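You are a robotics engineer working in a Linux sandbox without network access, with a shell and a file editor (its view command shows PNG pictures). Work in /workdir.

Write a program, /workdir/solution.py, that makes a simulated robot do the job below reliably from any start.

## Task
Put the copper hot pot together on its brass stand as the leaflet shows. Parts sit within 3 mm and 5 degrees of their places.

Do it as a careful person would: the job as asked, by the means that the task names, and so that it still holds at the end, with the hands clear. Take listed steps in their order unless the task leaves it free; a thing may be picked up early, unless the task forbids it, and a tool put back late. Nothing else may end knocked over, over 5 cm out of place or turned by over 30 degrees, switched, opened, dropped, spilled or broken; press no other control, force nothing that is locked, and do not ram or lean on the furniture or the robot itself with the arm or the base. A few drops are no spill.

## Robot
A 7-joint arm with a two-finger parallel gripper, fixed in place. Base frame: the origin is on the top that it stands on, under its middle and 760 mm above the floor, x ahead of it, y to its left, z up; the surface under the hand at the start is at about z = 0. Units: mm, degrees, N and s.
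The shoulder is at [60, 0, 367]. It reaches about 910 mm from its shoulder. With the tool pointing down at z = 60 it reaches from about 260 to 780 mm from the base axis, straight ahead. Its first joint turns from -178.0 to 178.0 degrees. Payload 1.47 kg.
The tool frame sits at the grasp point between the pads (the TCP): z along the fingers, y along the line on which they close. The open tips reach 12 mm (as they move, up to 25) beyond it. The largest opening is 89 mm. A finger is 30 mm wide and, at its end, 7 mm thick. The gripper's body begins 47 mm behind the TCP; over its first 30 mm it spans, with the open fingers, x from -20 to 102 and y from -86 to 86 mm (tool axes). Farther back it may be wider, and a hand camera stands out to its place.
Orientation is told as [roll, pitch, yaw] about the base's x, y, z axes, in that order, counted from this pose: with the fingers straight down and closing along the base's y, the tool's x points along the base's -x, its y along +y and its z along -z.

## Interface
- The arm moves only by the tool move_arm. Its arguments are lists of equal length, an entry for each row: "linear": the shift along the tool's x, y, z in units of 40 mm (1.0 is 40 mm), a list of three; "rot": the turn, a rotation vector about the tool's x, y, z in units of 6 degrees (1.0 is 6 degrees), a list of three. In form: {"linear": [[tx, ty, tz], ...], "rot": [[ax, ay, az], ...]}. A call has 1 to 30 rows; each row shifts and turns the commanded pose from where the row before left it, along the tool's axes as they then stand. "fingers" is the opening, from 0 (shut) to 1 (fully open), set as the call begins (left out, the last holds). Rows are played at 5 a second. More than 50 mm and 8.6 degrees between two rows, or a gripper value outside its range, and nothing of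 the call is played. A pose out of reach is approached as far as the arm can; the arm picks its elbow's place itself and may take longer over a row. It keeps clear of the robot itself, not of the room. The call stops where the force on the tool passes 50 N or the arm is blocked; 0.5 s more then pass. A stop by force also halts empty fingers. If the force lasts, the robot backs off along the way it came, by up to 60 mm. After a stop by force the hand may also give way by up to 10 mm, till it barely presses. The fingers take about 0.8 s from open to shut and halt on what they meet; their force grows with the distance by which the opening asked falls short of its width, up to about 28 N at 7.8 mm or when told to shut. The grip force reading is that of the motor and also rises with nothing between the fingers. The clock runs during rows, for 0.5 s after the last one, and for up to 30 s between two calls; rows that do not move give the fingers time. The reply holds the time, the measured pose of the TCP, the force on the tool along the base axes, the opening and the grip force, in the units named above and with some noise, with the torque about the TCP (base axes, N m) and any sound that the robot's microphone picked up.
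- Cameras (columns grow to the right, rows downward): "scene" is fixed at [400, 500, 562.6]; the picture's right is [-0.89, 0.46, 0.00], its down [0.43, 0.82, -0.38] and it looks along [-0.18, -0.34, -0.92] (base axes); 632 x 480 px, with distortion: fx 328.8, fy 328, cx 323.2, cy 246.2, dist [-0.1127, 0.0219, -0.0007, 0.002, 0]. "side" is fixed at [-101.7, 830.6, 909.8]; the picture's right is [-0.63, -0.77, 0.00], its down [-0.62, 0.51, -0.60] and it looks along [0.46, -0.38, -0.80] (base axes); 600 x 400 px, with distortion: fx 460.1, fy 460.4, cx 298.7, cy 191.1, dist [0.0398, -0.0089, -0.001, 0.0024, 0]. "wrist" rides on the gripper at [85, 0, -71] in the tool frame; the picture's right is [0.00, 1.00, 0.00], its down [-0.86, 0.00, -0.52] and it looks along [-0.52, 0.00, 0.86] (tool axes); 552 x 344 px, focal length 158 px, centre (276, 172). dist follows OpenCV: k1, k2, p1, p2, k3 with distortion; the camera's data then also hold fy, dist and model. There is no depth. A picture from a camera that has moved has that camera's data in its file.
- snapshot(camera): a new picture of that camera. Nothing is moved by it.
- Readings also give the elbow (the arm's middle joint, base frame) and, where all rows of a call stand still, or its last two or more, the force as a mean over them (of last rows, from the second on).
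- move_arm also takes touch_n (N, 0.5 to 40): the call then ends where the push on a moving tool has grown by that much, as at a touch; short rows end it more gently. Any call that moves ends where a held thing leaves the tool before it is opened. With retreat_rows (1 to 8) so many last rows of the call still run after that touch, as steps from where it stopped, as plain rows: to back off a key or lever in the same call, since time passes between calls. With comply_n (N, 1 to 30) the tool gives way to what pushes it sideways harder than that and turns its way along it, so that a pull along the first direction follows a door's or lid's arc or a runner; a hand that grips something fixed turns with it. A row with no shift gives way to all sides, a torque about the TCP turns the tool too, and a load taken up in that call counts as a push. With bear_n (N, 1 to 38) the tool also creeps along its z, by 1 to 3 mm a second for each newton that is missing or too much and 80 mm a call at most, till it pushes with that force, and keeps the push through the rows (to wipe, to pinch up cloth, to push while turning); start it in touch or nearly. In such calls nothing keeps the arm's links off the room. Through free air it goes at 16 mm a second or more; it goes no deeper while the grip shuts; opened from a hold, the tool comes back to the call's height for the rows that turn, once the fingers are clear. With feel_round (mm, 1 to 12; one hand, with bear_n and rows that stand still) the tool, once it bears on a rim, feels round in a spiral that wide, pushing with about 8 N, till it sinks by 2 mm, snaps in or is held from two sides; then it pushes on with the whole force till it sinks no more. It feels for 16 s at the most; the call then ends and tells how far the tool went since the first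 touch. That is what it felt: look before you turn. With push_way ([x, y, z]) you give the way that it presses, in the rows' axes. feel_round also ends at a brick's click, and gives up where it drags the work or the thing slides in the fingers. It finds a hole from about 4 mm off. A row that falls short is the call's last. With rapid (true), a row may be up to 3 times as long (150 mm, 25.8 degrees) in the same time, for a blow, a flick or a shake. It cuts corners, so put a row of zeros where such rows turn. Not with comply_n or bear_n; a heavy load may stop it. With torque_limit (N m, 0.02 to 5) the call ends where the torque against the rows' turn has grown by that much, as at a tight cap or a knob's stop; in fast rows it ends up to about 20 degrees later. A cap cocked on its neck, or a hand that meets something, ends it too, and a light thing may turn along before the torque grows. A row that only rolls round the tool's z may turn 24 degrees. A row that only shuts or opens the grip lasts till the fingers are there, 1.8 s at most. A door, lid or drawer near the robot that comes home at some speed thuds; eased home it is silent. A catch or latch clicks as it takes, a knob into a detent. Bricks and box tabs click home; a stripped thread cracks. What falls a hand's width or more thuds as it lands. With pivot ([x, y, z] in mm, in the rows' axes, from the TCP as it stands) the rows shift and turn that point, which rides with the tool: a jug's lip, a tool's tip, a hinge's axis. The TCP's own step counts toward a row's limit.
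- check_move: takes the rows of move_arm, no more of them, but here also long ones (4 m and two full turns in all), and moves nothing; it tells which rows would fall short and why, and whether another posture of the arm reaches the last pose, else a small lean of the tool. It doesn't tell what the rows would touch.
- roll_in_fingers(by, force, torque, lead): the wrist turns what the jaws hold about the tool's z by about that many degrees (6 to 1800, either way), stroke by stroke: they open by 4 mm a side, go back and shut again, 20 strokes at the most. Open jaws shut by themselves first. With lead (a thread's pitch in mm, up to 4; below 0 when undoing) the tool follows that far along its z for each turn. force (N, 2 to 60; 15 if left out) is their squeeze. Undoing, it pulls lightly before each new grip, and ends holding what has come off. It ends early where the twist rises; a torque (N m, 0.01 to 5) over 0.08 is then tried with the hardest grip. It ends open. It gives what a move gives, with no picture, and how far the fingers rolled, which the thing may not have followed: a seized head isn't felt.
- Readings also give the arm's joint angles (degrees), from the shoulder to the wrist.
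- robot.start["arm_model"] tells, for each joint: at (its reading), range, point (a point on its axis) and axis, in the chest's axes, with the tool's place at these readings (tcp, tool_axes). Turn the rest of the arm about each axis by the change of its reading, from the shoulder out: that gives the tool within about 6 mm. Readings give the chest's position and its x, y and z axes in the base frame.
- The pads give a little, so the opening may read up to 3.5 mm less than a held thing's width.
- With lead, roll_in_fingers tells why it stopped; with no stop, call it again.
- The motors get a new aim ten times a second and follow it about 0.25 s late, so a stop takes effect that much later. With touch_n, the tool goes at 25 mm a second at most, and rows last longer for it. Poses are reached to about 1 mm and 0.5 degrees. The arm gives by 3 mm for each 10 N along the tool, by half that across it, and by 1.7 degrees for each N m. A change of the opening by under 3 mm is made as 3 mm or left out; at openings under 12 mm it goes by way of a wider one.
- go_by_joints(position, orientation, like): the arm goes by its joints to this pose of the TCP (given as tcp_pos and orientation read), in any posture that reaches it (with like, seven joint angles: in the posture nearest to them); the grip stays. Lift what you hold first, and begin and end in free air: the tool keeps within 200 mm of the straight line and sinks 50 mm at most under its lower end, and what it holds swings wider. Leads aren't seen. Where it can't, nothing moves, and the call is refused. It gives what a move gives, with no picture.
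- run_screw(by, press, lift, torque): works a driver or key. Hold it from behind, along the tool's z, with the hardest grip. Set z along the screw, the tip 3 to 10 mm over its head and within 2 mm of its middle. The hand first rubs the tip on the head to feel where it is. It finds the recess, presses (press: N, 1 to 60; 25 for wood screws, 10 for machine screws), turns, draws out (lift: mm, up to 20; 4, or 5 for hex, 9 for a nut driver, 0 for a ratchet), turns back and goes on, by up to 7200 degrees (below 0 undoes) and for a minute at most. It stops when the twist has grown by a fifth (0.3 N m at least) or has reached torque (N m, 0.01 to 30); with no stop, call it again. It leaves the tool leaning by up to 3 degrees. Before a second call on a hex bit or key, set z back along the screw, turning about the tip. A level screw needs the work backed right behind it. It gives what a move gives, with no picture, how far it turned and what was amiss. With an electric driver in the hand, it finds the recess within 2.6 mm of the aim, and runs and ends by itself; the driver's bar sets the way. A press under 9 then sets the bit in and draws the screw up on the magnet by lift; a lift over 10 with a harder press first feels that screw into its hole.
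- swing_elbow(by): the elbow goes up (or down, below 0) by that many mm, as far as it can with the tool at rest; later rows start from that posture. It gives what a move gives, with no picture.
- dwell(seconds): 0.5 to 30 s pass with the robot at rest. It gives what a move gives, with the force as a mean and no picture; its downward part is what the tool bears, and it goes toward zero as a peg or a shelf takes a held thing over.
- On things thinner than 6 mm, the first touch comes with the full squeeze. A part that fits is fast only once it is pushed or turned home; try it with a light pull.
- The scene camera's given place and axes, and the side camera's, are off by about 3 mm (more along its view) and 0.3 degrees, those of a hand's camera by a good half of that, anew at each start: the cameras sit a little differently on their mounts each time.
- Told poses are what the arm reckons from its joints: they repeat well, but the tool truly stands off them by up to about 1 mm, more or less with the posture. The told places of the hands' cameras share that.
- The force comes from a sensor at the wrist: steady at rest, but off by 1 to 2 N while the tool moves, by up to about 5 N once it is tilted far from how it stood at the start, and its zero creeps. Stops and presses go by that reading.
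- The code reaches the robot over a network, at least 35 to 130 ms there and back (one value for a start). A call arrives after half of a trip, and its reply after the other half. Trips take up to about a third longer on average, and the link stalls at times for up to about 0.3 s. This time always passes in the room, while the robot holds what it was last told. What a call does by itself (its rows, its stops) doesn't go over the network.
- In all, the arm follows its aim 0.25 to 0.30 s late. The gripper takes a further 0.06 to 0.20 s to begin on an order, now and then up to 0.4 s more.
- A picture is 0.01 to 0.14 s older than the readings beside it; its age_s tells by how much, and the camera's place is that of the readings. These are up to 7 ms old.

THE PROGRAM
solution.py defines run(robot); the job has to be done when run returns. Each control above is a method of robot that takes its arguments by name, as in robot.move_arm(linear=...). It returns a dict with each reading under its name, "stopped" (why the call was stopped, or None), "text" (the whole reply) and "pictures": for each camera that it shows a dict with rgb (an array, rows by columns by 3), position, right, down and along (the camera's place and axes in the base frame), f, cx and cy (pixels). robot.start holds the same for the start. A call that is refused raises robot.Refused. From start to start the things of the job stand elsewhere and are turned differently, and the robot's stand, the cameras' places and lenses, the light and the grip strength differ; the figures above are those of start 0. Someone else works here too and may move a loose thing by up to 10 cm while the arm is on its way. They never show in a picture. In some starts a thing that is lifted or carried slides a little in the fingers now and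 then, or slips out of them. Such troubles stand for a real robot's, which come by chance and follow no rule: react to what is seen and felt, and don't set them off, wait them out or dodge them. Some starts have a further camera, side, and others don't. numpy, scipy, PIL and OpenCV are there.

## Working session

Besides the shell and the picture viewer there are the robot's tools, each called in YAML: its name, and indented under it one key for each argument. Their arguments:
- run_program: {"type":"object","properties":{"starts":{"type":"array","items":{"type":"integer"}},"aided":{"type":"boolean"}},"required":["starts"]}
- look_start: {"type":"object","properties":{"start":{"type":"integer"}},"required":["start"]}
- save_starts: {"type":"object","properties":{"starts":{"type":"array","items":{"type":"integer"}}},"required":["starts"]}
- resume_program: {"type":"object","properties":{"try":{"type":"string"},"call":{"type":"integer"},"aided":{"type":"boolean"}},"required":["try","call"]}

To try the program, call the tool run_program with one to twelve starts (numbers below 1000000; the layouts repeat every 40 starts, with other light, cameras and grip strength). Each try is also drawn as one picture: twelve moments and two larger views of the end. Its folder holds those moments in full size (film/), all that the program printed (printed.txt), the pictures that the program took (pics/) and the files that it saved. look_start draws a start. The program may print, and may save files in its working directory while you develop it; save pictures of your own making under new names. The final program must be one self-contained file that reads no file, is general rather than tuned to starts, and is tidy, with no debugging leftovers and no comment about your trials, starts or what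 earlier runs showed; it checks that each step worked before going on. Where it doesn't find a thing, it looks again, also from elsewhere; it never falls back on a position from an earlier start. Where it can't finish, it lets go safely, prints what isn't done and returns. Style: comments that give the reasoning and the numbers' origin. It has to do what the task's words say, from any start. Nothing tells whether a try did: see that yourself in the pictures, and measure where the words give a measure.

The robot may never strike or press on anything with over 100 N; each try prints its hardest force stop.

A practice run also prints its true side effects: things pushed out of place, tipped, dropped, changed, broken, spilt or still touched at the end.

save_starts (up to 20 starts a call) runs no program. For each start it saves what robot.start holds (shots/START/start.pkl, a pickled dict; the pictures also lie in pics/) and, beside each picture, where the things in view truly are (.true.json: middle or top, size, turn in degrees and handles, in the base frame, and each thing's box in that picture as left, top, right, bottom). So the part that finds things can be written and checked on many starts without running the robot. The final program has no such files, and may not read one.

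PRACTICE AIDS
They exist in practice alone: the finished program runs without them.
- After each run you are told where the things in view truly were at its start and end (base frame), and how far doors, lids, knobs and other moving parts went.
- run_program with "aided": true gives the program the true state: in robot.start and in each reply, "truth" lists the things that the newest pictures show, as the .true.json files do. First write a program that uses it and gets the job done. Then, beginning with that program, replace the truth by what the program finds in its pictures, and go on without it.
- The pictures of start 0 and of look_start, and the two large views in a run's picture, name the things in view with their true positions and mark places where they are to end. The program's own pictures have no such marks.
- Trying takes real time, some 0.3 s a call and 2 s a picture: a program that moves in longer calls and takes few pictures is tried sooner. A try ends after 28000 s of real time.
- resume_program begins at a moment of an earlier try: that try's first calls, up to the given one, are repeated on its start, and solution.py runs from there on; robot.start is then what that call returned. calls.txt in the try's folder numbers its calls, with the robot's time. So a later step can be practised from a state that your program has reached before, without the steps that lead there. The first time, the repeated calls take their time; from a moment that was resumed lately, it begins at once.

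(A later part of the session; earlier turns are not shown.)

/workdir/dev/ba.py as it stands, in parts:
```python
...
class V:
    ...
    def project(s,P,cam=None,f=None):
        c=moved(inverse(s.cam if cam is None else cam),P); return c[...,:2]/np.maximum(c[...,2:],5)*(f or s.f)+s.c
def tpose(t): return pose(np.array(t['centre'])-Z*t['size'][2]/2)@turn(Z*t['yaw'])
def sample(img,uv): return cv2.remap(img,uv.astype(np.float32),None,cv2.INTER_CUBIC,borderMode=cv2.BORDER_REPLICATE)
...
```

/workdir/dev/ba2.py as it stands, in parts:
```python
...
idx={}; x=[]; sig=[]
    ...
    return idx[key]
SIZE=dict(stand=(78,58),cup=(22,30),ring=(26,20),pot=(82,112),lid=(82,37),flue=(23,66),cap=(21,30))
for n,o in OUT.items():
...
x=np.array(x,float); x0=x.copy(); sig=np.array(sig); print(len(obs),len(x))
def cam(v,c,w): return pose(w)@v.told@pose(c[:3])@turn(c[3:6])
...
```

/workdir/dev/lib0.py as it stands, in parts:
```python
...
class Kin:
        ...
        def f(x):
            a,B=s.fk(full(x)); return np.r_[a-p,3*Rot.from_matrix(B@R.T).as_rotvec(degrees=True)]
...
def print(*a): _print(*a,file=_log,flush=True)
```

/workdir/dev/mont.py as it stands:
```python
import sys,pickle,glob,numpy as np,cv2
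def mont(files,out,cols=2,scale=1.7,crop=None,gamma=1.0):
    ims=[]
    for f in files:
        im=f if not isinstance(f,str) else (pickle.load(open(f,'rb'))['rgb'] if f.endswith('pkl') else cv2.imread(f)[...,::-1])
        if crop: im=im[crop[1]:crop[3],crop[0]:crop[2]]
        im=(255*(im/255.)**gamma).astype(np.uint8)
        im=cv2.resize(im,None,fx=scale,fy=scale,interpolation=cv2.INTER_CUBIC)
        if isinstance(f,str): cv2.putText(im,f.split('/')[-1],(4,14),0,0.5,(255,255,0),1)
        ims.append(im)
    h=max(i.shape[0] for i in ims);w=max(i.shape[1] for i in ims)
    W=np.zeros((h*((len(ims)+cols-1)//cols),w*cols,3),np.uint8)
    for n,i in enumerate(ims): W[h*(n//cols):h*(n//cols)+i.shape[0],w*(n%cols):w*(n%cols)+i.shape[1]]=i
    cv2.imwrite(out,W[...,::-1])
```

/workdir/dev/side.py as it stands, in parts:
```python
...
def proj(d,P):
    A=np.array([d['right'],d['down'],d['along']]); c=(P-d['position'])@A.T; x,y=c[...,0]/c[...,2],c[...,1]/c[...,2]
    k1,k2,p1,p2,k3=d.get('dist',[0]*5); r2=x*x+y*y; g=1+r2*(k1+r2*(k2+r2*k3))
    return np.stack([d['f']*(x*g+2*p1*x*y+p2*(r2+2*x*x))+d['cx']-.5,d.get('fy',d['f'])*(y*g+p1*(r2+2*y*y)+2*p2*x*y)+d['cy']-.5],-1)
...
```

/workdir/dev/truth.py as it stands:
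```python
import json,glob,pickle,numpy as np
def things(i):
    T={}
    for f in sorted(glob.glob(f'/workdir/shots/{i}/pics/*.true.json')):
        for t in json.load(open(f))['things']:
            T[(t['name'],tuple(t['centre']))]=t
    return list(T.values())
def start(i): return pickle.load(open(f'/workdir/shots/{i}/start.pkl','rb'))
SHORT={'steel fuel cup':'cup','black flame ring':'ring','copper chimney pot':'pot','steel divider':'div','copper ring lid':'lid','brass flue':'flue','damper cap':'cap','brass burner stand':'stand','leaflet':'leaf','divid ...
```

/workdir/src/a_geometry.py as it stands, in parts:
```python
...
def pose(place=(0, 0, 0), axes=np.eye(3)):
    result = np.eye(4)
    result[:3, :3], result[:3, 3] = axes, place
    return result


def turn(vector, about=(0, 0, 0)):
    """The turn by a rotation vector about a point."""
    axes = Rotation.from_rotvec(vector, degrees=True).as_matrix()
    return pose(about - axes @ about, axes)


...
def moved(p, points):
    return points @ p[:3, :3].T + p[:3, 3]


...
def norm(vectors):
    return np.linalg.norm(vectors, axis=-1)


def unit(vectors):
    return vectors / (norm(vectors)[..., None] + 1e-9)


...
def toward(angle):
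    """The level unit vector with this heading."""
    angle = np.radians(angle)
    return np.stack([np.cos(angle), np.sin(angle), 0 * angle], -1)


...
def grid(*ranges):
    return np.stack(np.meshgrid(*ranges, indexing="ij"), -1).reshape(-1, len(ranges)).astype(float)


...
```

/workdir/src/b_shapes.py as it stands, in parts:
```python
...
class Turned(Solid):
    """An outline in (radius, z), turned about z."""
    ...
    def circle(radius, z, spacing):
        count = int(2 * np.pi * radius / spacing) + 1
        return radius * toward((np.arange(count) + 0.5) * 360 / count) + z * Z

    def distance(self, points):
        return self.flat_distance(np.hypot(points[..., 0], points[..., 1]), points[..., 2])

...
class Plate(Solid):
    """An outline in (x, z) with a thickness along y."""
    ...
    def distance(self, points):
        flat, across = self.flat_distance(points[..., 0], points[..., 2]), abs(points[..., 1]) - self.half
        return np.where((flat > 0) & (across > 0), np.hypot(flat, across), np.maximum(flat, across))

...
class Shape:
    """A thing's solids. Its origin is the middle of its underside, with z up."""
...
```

View /tmp/m.png

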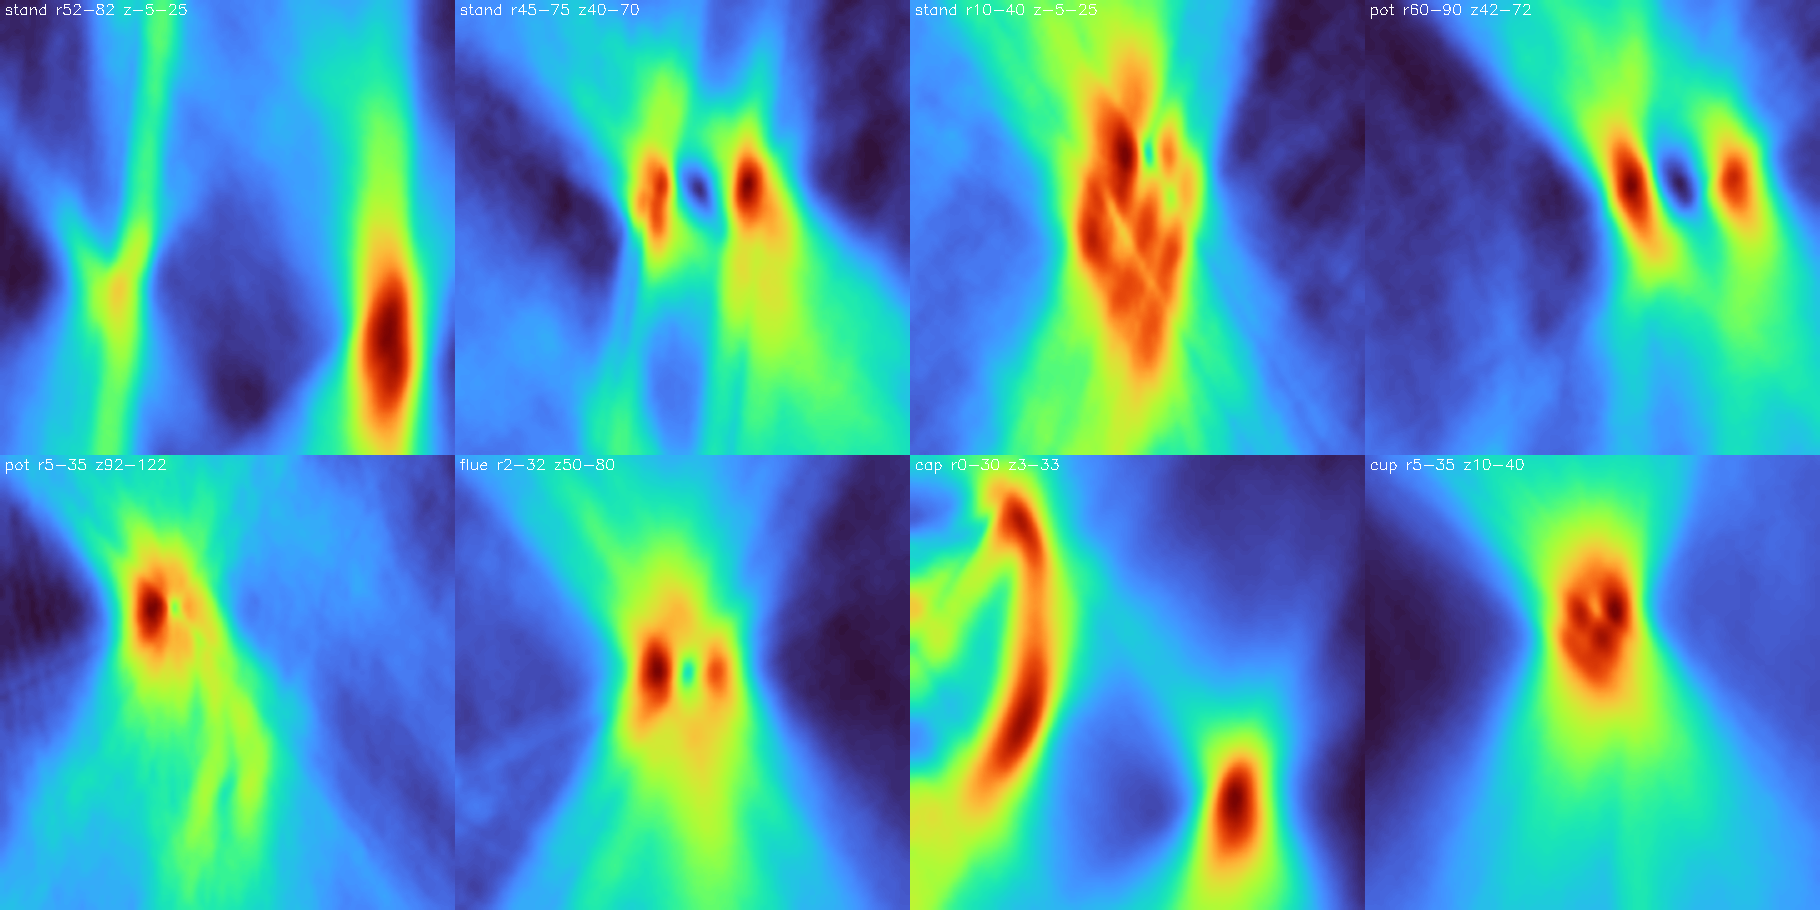

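```bash
cd /workdir/dev; cat > models0.py <<'E'
F=0
OUT=dict(
stand=[(0,0),(77.7,0,F),(77.7,3),(60.5,8),(61,54,F),(64,54,F),(64,58),(58.3,58),(57.5,8),(26,8,F),(26,15,F),(24,15),(23,8,F),(0,8)],
cup=[(0,0),(20,0,F),(22,2),(21.7,30),(20.6,28),(0,28)],
ring=[(23,0,F),(26,0),(26,10.6),(15,11),(15,20),(11.5,20),(11.5,8,F),(23,8,F)],
pot=[(53,0,F),(56,0),(56,8,F),(67,8,F),(79,26,F),(80,56,F),(84,60),(77.5,60),(76,28,F),(66,12),(23.5,12),(21,100),(17.5,100,F),(17.5,112),(15,112),(21,9,F),(53,9,F)],
lid=[(71,0,F),(74,0),(75,6,F),(82,7.8),(27,23.4),(27,37),(23,37),(23,21,F),(71,6,F)],
flue=[(19.5,0),(23,0),(19,66),(15.2,66)],
cap=[(0,0),(13,0,F),(13,8,F),(21,8,F),(21,10.5),(7.3,15.3),(7.3,28.5),(0,30)])
E
sed -i 's/pot=(82,112)/pot=(80,112)/' ba2.py; cat >> ba2.py <<'E'
print(np.mean([x[i]-x0[i] for k,i in idx.items() if len(k)==4],0))
def rect(L,W,z,c=(0,0),N=600,ax=(X,Y),mode='mean'):
    acc=[]
    for v,at in L:
        g=grid(np.linspace(W,-W,N),np.linspace(-W,W,N)); P=moved(at,(g[:,1:]+c[0])*ax[0]+(g[:,:1]+c[1])*ax[1]+z*np.cross(*ax)).reshape(N,N,3)
        acc.append(sample(v.rgb,v.project(P)))
    im=(255*(np.median(acc,0)/255)**.7).astype(np.uint8); st=10 if W<150 else 50
    for a in np.arange(-1000,1000,st):
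        for b in np.arange(-1000,1000,st):
            cv2.circle(im,(int((a-c[0]+W)*N/2/W),int((W-b+c[1])*N/2/W)),1+int(a==0 or b==0),(0,255,0),-1)
    return im
sel=lambda n:[(v,pose([*x[pi],0])@turn(Z*v.T[n]['yaw'])) for v,m,pi in obs if m==n and n in v.name]
def view(f):
    v=V(glob.glob('/workdir/runs/'+f+'*')[0]); v.cam=cam(v,x[idx[f.split('/')[0]]],[0,0,0]); return v
rk=[view(f'010_start{r}/v_03{k}') for r in (13,24,27) for k in (4,5,6)]
mont([rect(sel('pot'),35,49,(0,90)),rect(sel('pot'),40,50,(50,0)),rect(sel('lid'),25,33,(55,0)),rect([(v,tpose(v.T['rack'])) for v in rk],55,18),rect([(v,tpose(v.T['rack'])) for v in rk],55,47),rect(sel('pot'),35,46,(0,90))],'/tmp/m.png',3,1)
E
python ba2.py
```

```text
531 1644
0 0.6663676353371613
1 0.35269677472975913
2 0.28028749542717385
3 0.23681333530401305
4 0.22935408868656315
5 0.21171517492228048
6 0.21261742079482032
7 0.21250780365765554
('stand', 2) [77.7  3. ] [77.34  3.29] 0.56 135
('stand', 3) [60.5  8. ] [60.44  7.86] 0.61 122
('stand', 6) [64. 58.] [64.15 57.98] 0.61 99
('stand', 7) [58.3 58. ] [58.25 57.96] 0.51 97
('stand', 8) [57.5  8. ] [57.46  8.15] 0.45 91
('stand', 11) [24. 15.] [23.78 15.08] 0.54 76
('cup', 2) [22.  2.] [21.98  1.44] 0.28 51
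('cup', 3) [21.7 30. ] [21.37 30.  ] 0.63 47
('cup', 4) [20.6 28. ] [20.68 28.18] 0.41 49
('ring', 1) [26.  0.] [25.8   0.09] 0.51 52
('ring', 2) [26.  10.6] [25.96 10.58] 0.57 52
('ring', 3) [15. 11.] [14.75 11.23] 0.62 50
('ring', 4) [15. 20.] [15.21 19.95] 0.37 49
('ring', 5) [11.5 20. ] [11.51 19.98] 0.69 48
('pot', 1) [56.  0.] [55.35  0.  ] 0.2 2
('pot', 6) [84. 60.] [84.39 60.2 ] 0.66 67
('pot', 7) [77.5 60. ] [77.55 59.65] 0.58 67
('pot', 9) [66. 12.] [65.95 11.2 ] 0.6 67
('pot', 10) [23.5 12. ] [22.55 11.96] 0.52 60
('pot', 11) [ 21. 100.] [ 21.31 100.07] 0.34 36
('pot', 13) [ 17.5 112. ] [ 15.06 111.99] 0.44 35
('pot', 14) [ 15. 112.] [ 14.86 111.98] 0.58 35
('lid', 1) [74.  0.] [77.12  0.  ] 0.14 25
('lid', 3) [82.   7.8] [82.19  7.83] 0.62 36
('lid', 4) [27.  23.4] [26.64 23.42] 0.57 31
('lid', 5) [27. 37.] [27.17 37.03] 0.64 32
('lid', 6) [23. 37.] [23.01 37.05] 0.63 31
('flue', 0) [19.5  0. ] [19.8  0. ] 0.27 16
('flue', 1) [23.  0.] [22.85  0.05] 0.47 60
('flue', 2) [19. 66.] [19.06 65.96] 0.62 52
('flue', 3) [15.2 66. ] [15.19 65.99] 0.62 51
('cap', 4) [21.  10.5] [21.17 10.45] 0.63 103
('cap', 5) [ 7.3 15.3] [ 7.03 15.32] 0.61 95
('cap', 6) [ 7.3 28.5] [ 7.23 28.56] 0.5 91
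004_start0 [ 0.29  0.02 -1.25  0.11 -0.18  0.04  0.2 ]
005_start9 [-1.69  0.28  1.02 -0.03 -0.07 -0.12  0.09]
006_start49 [-0.07  0.42  0.2   0.17 -0.28  0.29 -0.15]
010_start3 [-0.1  -1.68  0.17  0.13 -0.23  0.11  0.06]
010_start13 [ 0.01  0.45 -1.4   0.13 -0.08 -0.2  -0.17]
010_start24 [-0.47  0.63 -0.59  0.04  0.06  0.23 -0.13]
010_start27 [-0.17  0.75  0.52  0.13 -0.1   0.02  0.13]
011_start5 [ 1.25 -0.09 -2.19  0.16 -0.02  0.12 -0.12]
011_start6 [ 0.07 -0.02 -0.03  0.02 -0.02 -0.01 -0.01]
011_start10 [ 1.2  -0.17  0.11  0.09  0.1  -0.03 -0.  ]
[0.38187999 0.51140768] [0.04392888 0.03921154 0.0352984 ]
[ 0.23965958 -0.04358144]
```

View /tmp/m.png

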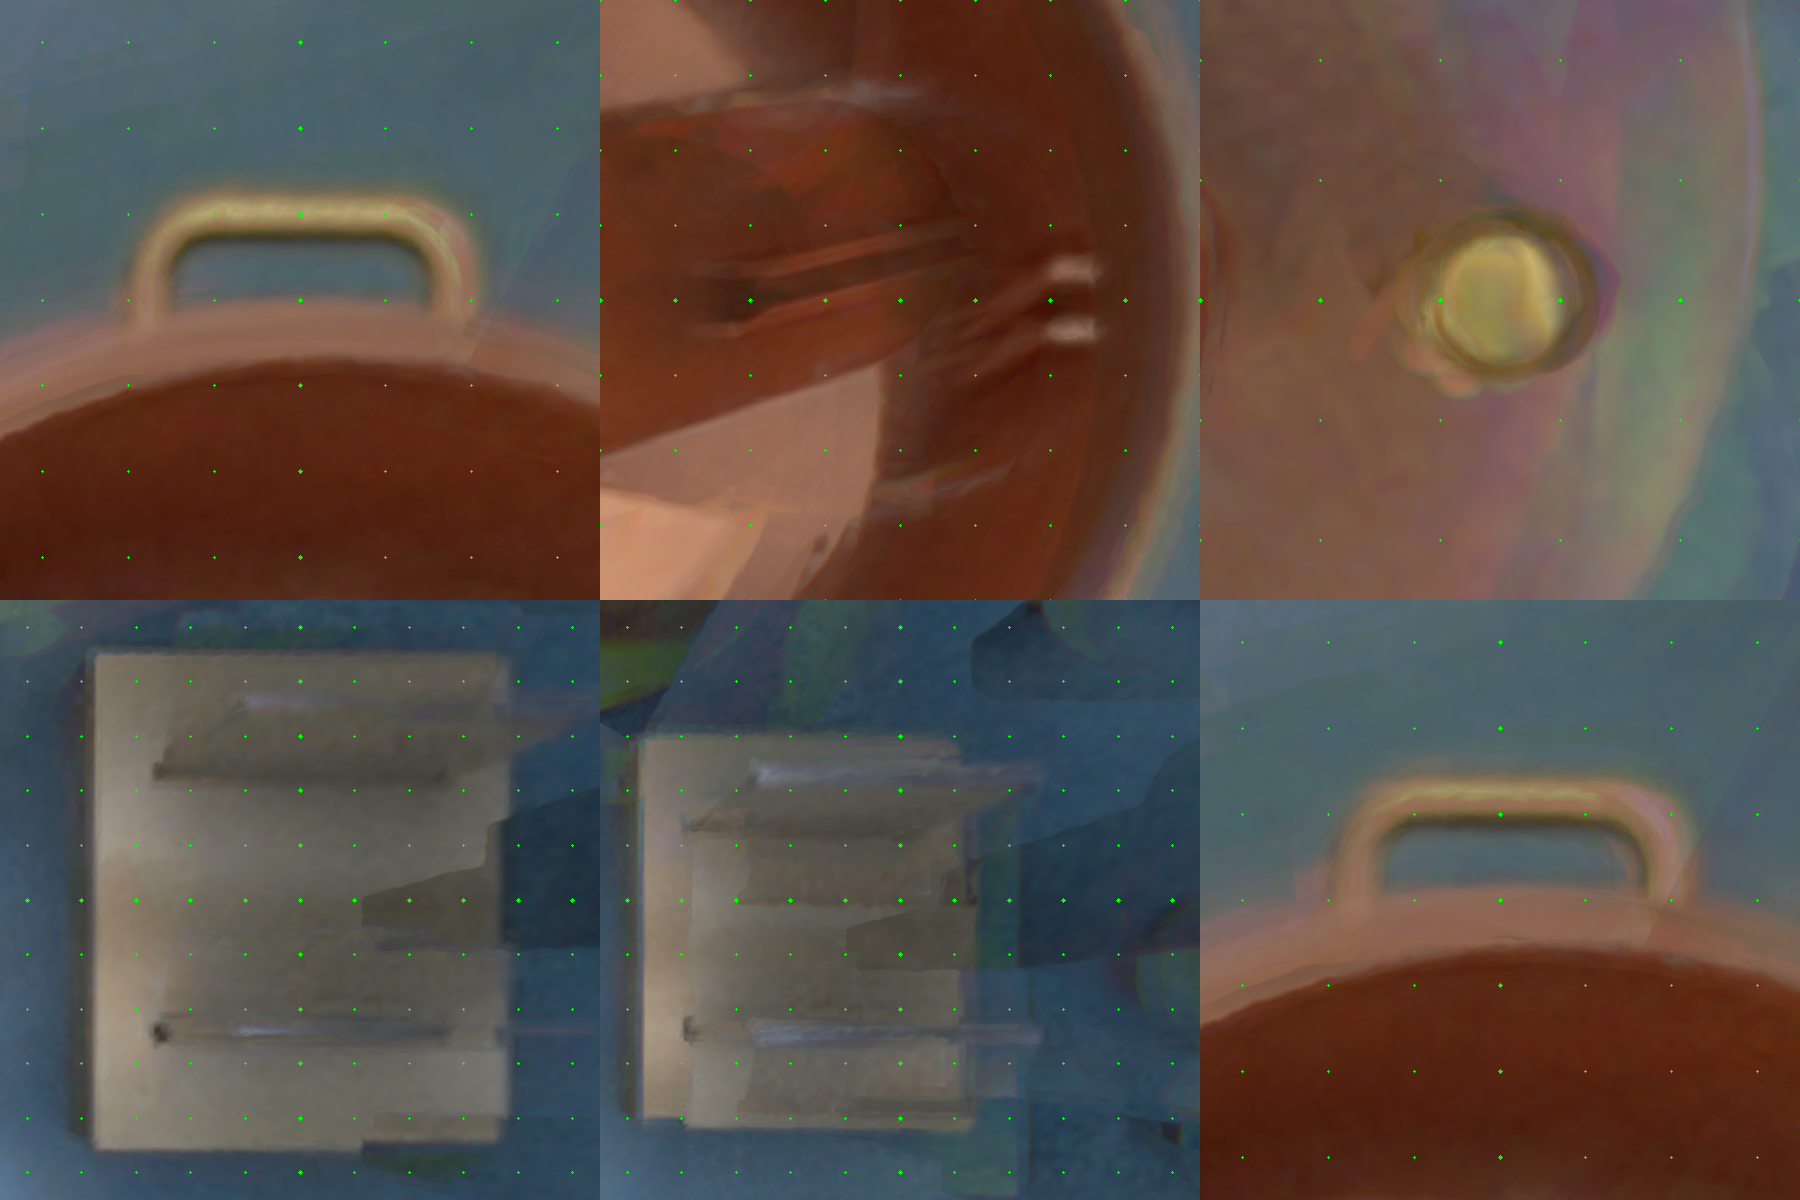

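```bash
cd /workdir/dev; cat > top.py <<'E'
from ba import *
from side import proj
import truth
ims=[]
for i in (0,3,9,13,24,27):
    s=truth.start(i); d=s['pictures']['scene']; T={SHORT[t['name']]:t for t in truth.things(i)}
    print(i,s['chest position'],s['arm_model']['point'][0],d['position'],T['leaf'],T['stand']['yaw'])
    for z in (0,100):
        g=grid(np.arange(900,-900,-4),np.arange(900,-900,-4)); P=np.c_[g,np.full(len(g),z)].reshape(450,450,3)
        im=cv2.remap(d['rgb'],proj(d,P).astype(np.float32),None,cv2.INTER_LINEAR); im=(255*(im/255)**.6).astype(np.uint8)
        for a in range(0,450,25):
            for b in range(0,450,25): cv2.circle(im,(a,b),int(a==225 or b==225),(0,255,0),-1)
        c=moved(tpose(T['leaf']),np.array([[210,96,0],[210,-96,0],[-210,-96,0],[-210,96,0]])); cv2.polylines(im,[((900-c[:,1::-1])/4).astype(np.int32)],0,(255,0,0))
        ims.append(im)
mont(ims,'/tmp/m.png',4,1.1)
print(sorted({(tuple(truth.start(i)['chest position']),tuple(truth.start(i)['arm_model']['point'][0])) for i in range(40)}))
E
cd ..; python dev/top.py
```

```text
0 [-0.0, 0.0, 367.0] [60.0, 0.0, 0.0] [400.  500.  562.6] {'name': 'leaflet', 'centre': [481.0, 40.0, 133.0], 'size': [420.0, 193.0, 265.0], 'yaw': 177.0, 'tilt': 0, 'foot_top_z': [0.0, 265.0], 'box': [0, 77, 227, 316]} 175.0
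3 [-0.1, 0.0, 367.0] [60.0, 0.0, 0.0] [400.  650.  722.6] {'name': 'leaflet', 'centre': [372.0, -281.0, 133.0], 'size': [420.0, 193.0, 265.0], 'yaw': 123.0, 'tilt': 0, 'foot_top_z': [0.0, 265.0], 'box': [0, 0, 271, 165]} 130.0
9 [-0.2, 0.1, 367.0] [60.0, 0.0, 0.0] [400.  650.  562.5] {'name': 'leaflet', 'centre': [109.0, -456.0, 133.0], 'size': [420.0, 193.0, 265.0], 'yaw': 101.0, 'tilt': 0, 'foot_top_z': [0.0, 265.0], 'box': [0, 0, 301, 122]} 85.0
13 [-0.0, 0.0, 366.9] [60.0, 0.0, 0.0] [220.  500.  722.5] {'name': 'leaflet', 'centre': [366.0, -320.0, 133.0], 'size': [420.0, 193.0, 265.0], 'yaw': 125.0, 'tilt': 0, 'foot_top_z': [0.0, 265.0], 'box': [0, 0, 222, 175]} 130.0Traceback (most recent call last):
  File "/workdir/dev/top.py", line 7, in <module>
    print(i,s['chest position'],s['arm_model']['point'][0],d['position'],T['leaf'],T['stand']['yaw'])
                                                                         ~^^^^^^^^
KeyError: 'leaf'
```

View /tmp/m.png

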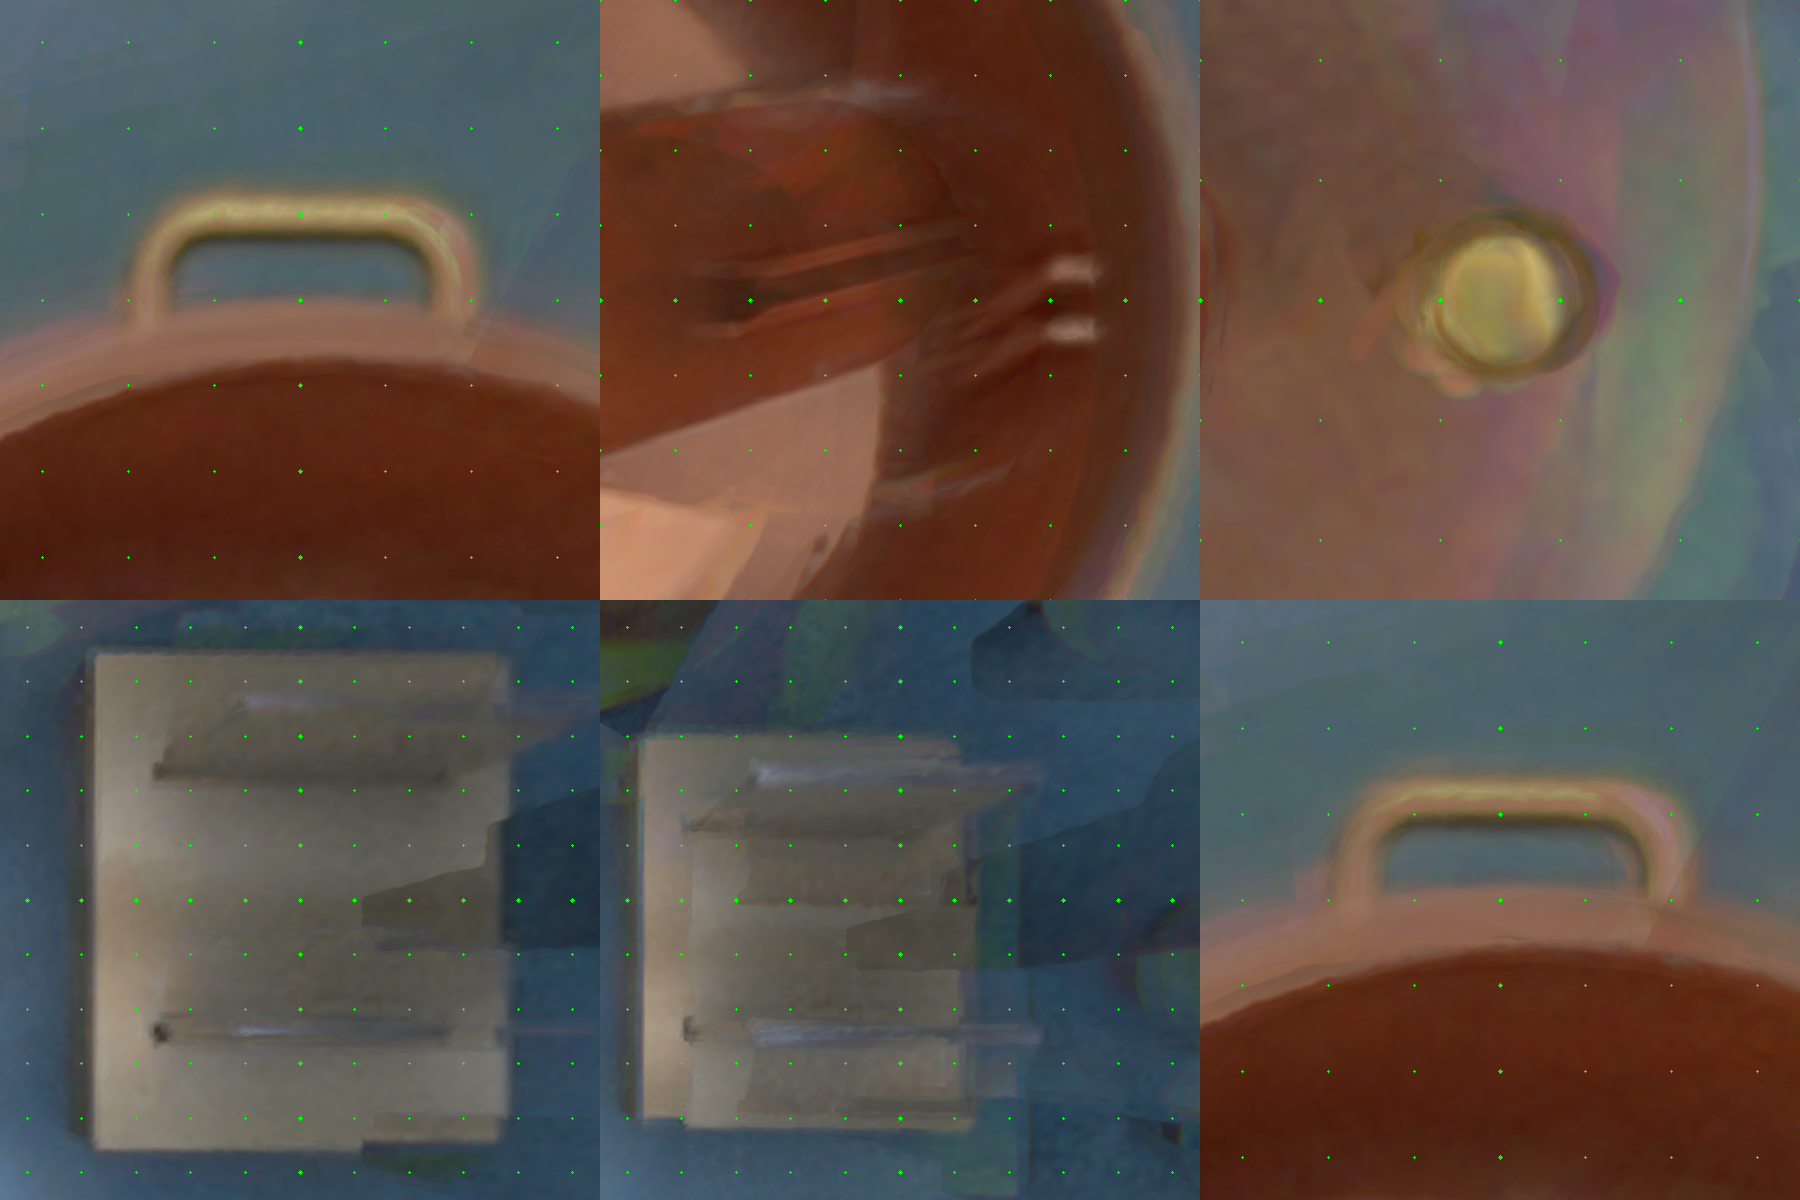

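```bash
cd /workdir; sed -i 's/(0,3,9,13,24,27)/(0,3,9,13,5,6)/' dev/top.py; python dev/top.py | tail -3
```

```text
5 [-0.1, 0.0, 367.0] [60.0, 0.0, 0.0] [ 220.  -500.   722.5] {'name': 'leaflet', 'centre': [318.0, -257.0, 133.0], 'size': [420.0, 193.0, 265.0], 'yaw': 127.0, 'tilt': 0, 'foot_top_z': [0.0, 265.0], 'box': [0, 0, 201, 150]} 130.0
6 [-0.1, 0.0, 367.2] [60.0, 0.0, 0.0] [400.  500.  562.5] {'name': 'leaflet', 'centre': [352.0, -287.0, 133.0], 'size': [420.0, 193.0, 265.0], 'yaw': 135.0, 'tilt': 0, 'foot_top_z': [0.0, 265.0], 'box': [0, 0, 267, 147]} 130.0
[((-0.4, -0.0, 367.1), (60.0, 0.0, 0.0)), ((-0.2, -0.1, 366.8), (60.0, 0.0, 0.0)), ((-0.2, -0.1, 367.0), (60.0, 0.0, 0.0)), ((-0.2, 0.1, 367.0), (60.0, 0.0, 0.0)), ((-0.1, -0.2, 367.1), (60.0, 0.0, 0.0)), ((-0.1, -0.1, 367.0), (60.0, 0.0, 0.0)), ((-0.1, -0.1, 367.1), (60.0, 0.0, 0.0)), ((-0.1, 0.0, 367.0), (60.0, 0.0, 0.0)), ((-0.1, 0.0, 367.2), (60.0, 0.0, 0.0)), ((-0.1, 0.1, 367.0), (60.0, 0.0, 0.0)), ((-0.1, 0.2, 367.0), (60.0, 0.0, 0.0)), ((-0.0, -0.2, 367.0), (60.0, 0.0, 0.0)), ((0.0, -0.1, 366.8), (60.0, 0.0, 0.0)), ((-0.0, -0.1, 367.0), (60.0, 0.0, 0.0)), ((0.0, -0.1, 367.2), (60.0, 0.0, 0.0)), ((-0.0, 0.0, 366.9), (60.0, 0.0, 0.0)), ((-0.0, 0.0, 367.0), (60.0, 0.0, 0.0)), ((0.0, -0.0, 367.2), (60.0, 0.0, 0.0)), ((-0.0, 0.1, 366.9), (60.0, 0.0, 0.0)), ((-0.0, 0.1, 367.0), (60.0, 0.0, 0.0)), ((-0.0, 0.2, 367.0), (60.0, 0.0, 0.0)), ((0.1, -0.2, 367.0), (60.0, 0.0, 0.0)), ((0.1, -0.1, 366.8), (60.0, 0.0, 0.0)), ((0.1, -0.1, 367.0), (60.0, 0.0, 0.0)), ((0.1, 0.0, 367.0), (60.0, 0.0, 0.0)), ((0.1, 0.1, 366.9), (60.0, 0.0, 0.0)), ((0.1, 0.1, 367.0), (60.0, 0.0, 0.0)), ((0.1, 0.1, 367.1), (60.0, 0.0, 0.0)), ((0.1, 0.2, 366.8), (60.0, 0.0, 0.0)), ((0.2, 0.0, 367.0), (60.0, 0.0, 0.0)), ((0.2, -0.0, 367.1), (60.0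, 0.0, 0.0)), ((0.3, -0.0, 367.2), (60.0, 0.0, 0.0))]
```

View /tmp/m.png

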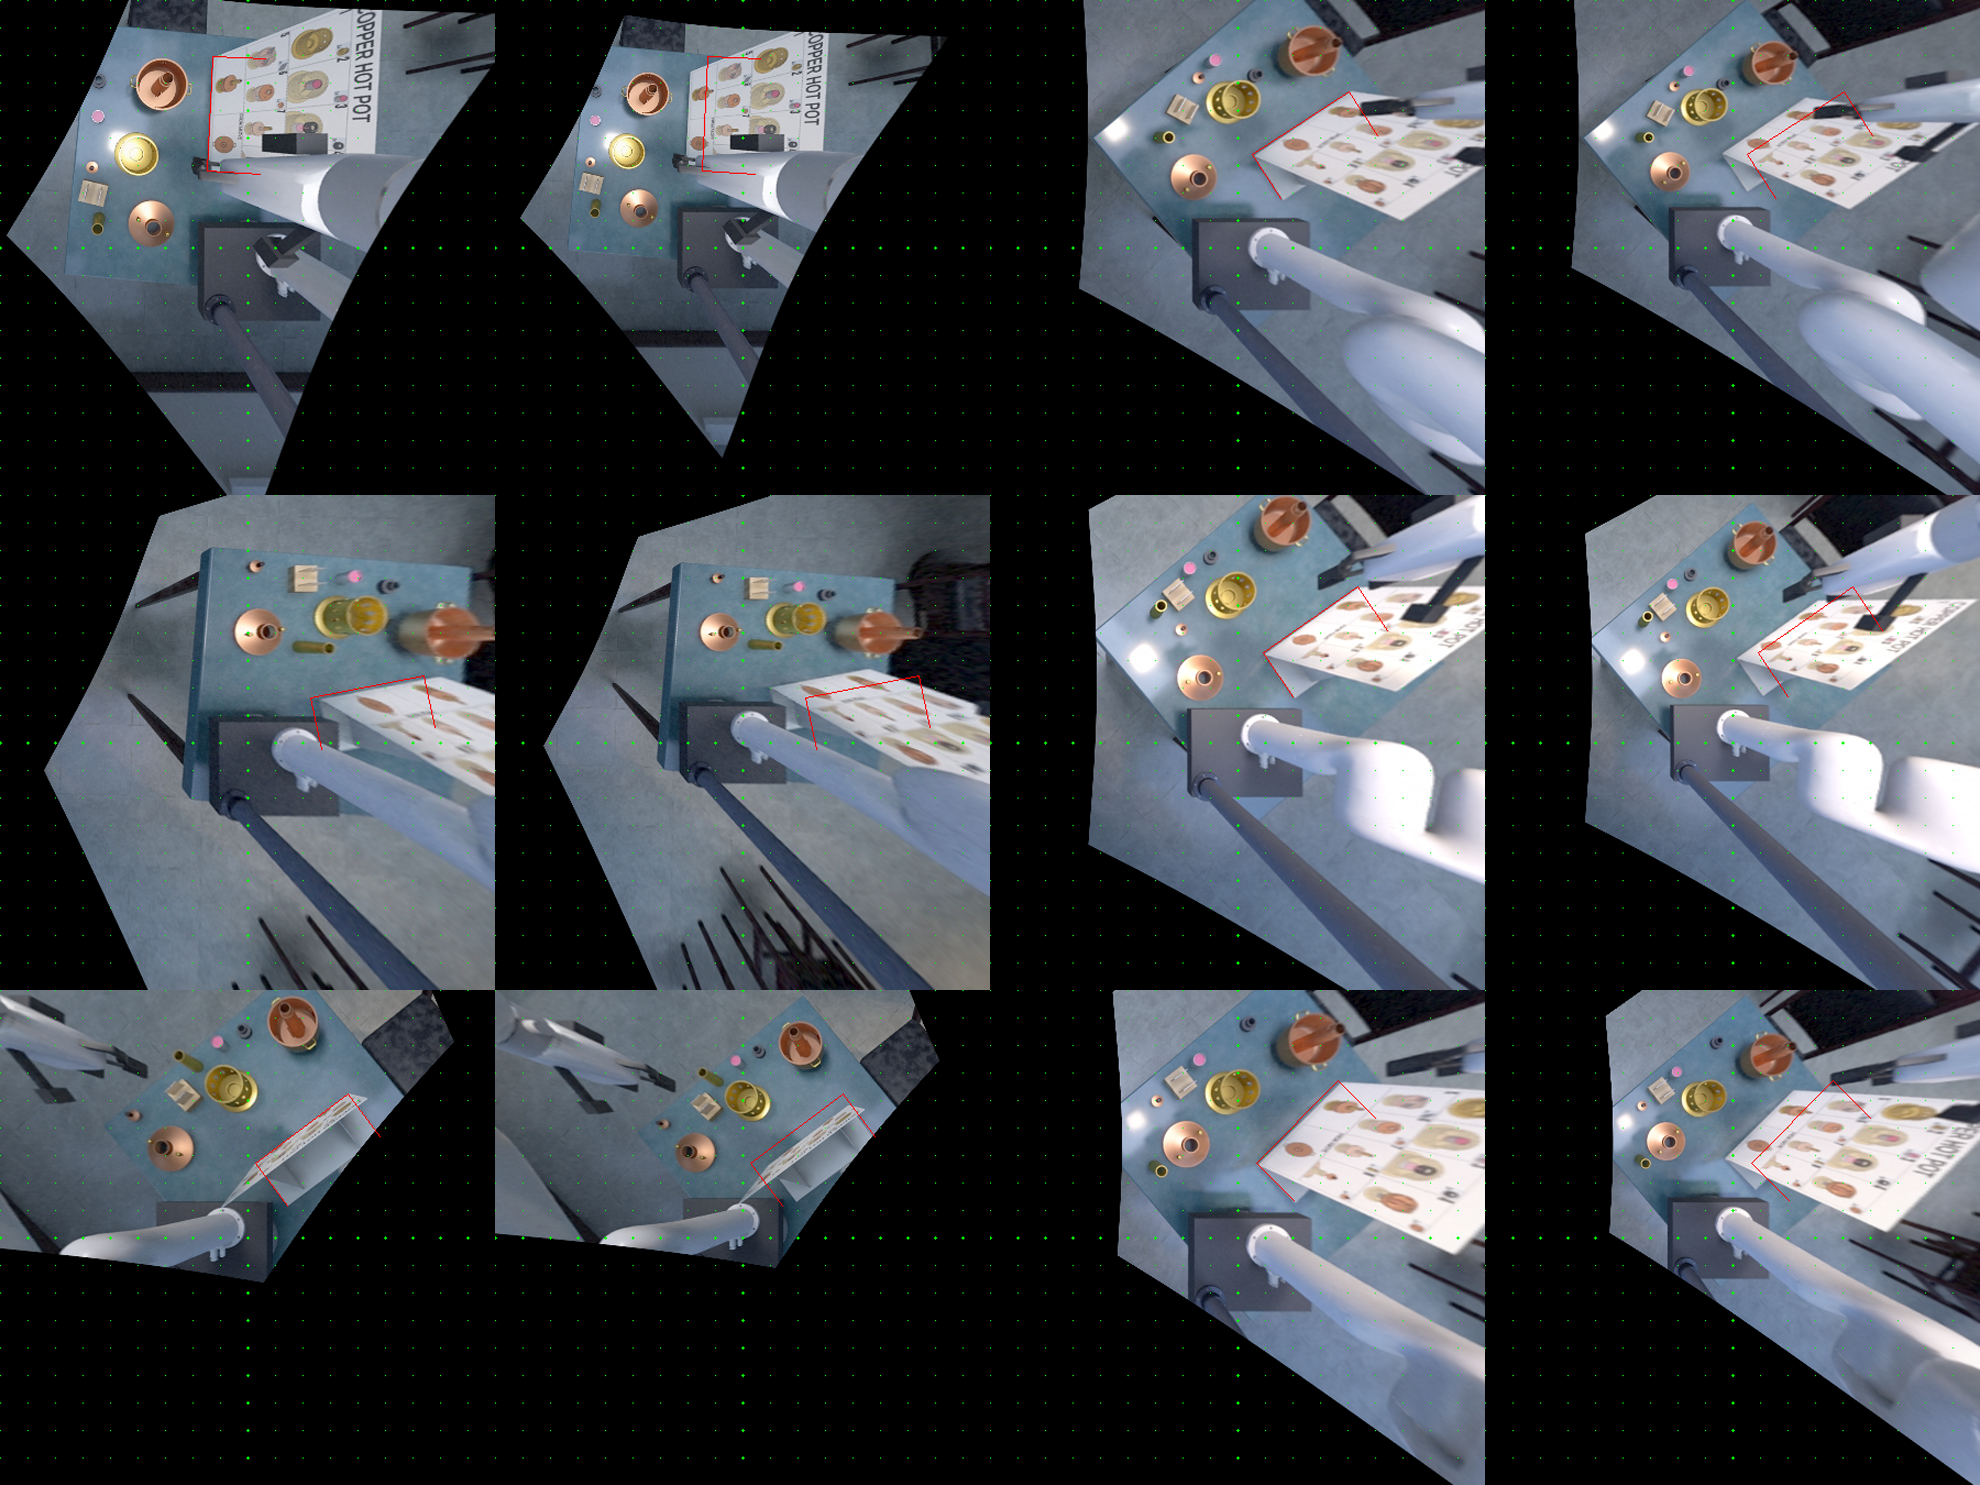

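```bash
cd /workdir/dev; cat > col.py <<'E'
from ba import *
from side import proj
import truth
S={k:Shape(Turned(k,o)) for k,o in OUT.items()}
S['rack']=Shape(Plate('w',[(-37,0),(37,0),(37,18),(-37,18)],90))
COL=dict(stand=(255,255,0),cup=(255,0,255),ring=(255,255,255),pot=(255,80,0),lid=(255,130,0),flue=(0,255,0),cap=(255,0,0),rack=(150,150,255),table=(0,120,160))
def plot(items):
    im=np.zeros((600,900,3),np.uint8); pts=[]
    for d,T,mask in items:
        l=np.log(cv2.GaussianBlur(d['rgb'].astype(np.float32),(0,0),1)+12); eye=np.array(d['position'])
        ab=np.dstack([l[...,0]-l[...,1],l[...,1]-l[...,2]]); loc=[]
        for n,t in T.items():
            if n not in S or t['tilt'] or t['foot_top_z'][0]: continue
            at=tpose(t); sk=S[n].skin
            if n=='cup': sk=sk[(sk[:,2]>25)&(norm(sk[:,:2])<18)]
            for m,P in ((n,moved(at,sk[np.random.choice(len(sk),60)])),('table',moved(at,toward(np.random.rand(12)*360)*(S[n].radius+15)))):
                R=P[:,None]+unit(eye-P)[:,None]*np.arange(1.5,170,2)[:,None]; P=P[S[n].distance(at,R,1).min(1)>-.5]
                P=P[((P-eye)@d['along']>.55*norm(P-eye))]
                uv=np.round(proj(d,P)).astype(int); uv=uv[(uv>0).all(1)&(uv<ab.shape[1::-1]).all(1)]
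                if mask is not None: uv=uv[mask[uv[:,1],uv[:,0]]==0]
                loc+=[(m,c) for c in ab[uv[:,1],uv[:,0]]]
        pts+=loc
    np.random.shuffle(pts)
    for m,c in pts: cv2.circle(im,(int(300+c[0]*400),int(350-c[1]*300)),0,COL[m],-1)
    for a in np.arange(-.6,1.5,.2):
        for b in np.arange(-.8,1.2,.2): cv2.drawMarker(im,(int(300+a*400),int(350-b*300)),(128,128,128),0,10 if abs(a*b)<1e-6 else 4)
    return im
A=[(truth.start(i)['pictures']['scene'],{SHORT[t['name']]:t for t in truth.things(i)},None) for i in range(40)]
ims=[plot(A)]
for pat in ('010_start3','010_start27','01*'):
    vs=[V(f) for f in sorted(glob.glob(f'/workdir/runs/{pat}/v_*.pkl'))[::2] if pickle.load(open(f,'rb'))['rgb'].shape[0]==344]
    ims.append(plot([(v.d,v.T,v.mask) for v in vs]))
mont(ims,'/tmp/m.png',2,1)
mont([truth.start(i)['pictures']['wrist']['rgb'] for i in range(40)],'/tmp/m2.png',7,.5)
E
python col.py
```

```text
(no output)
```

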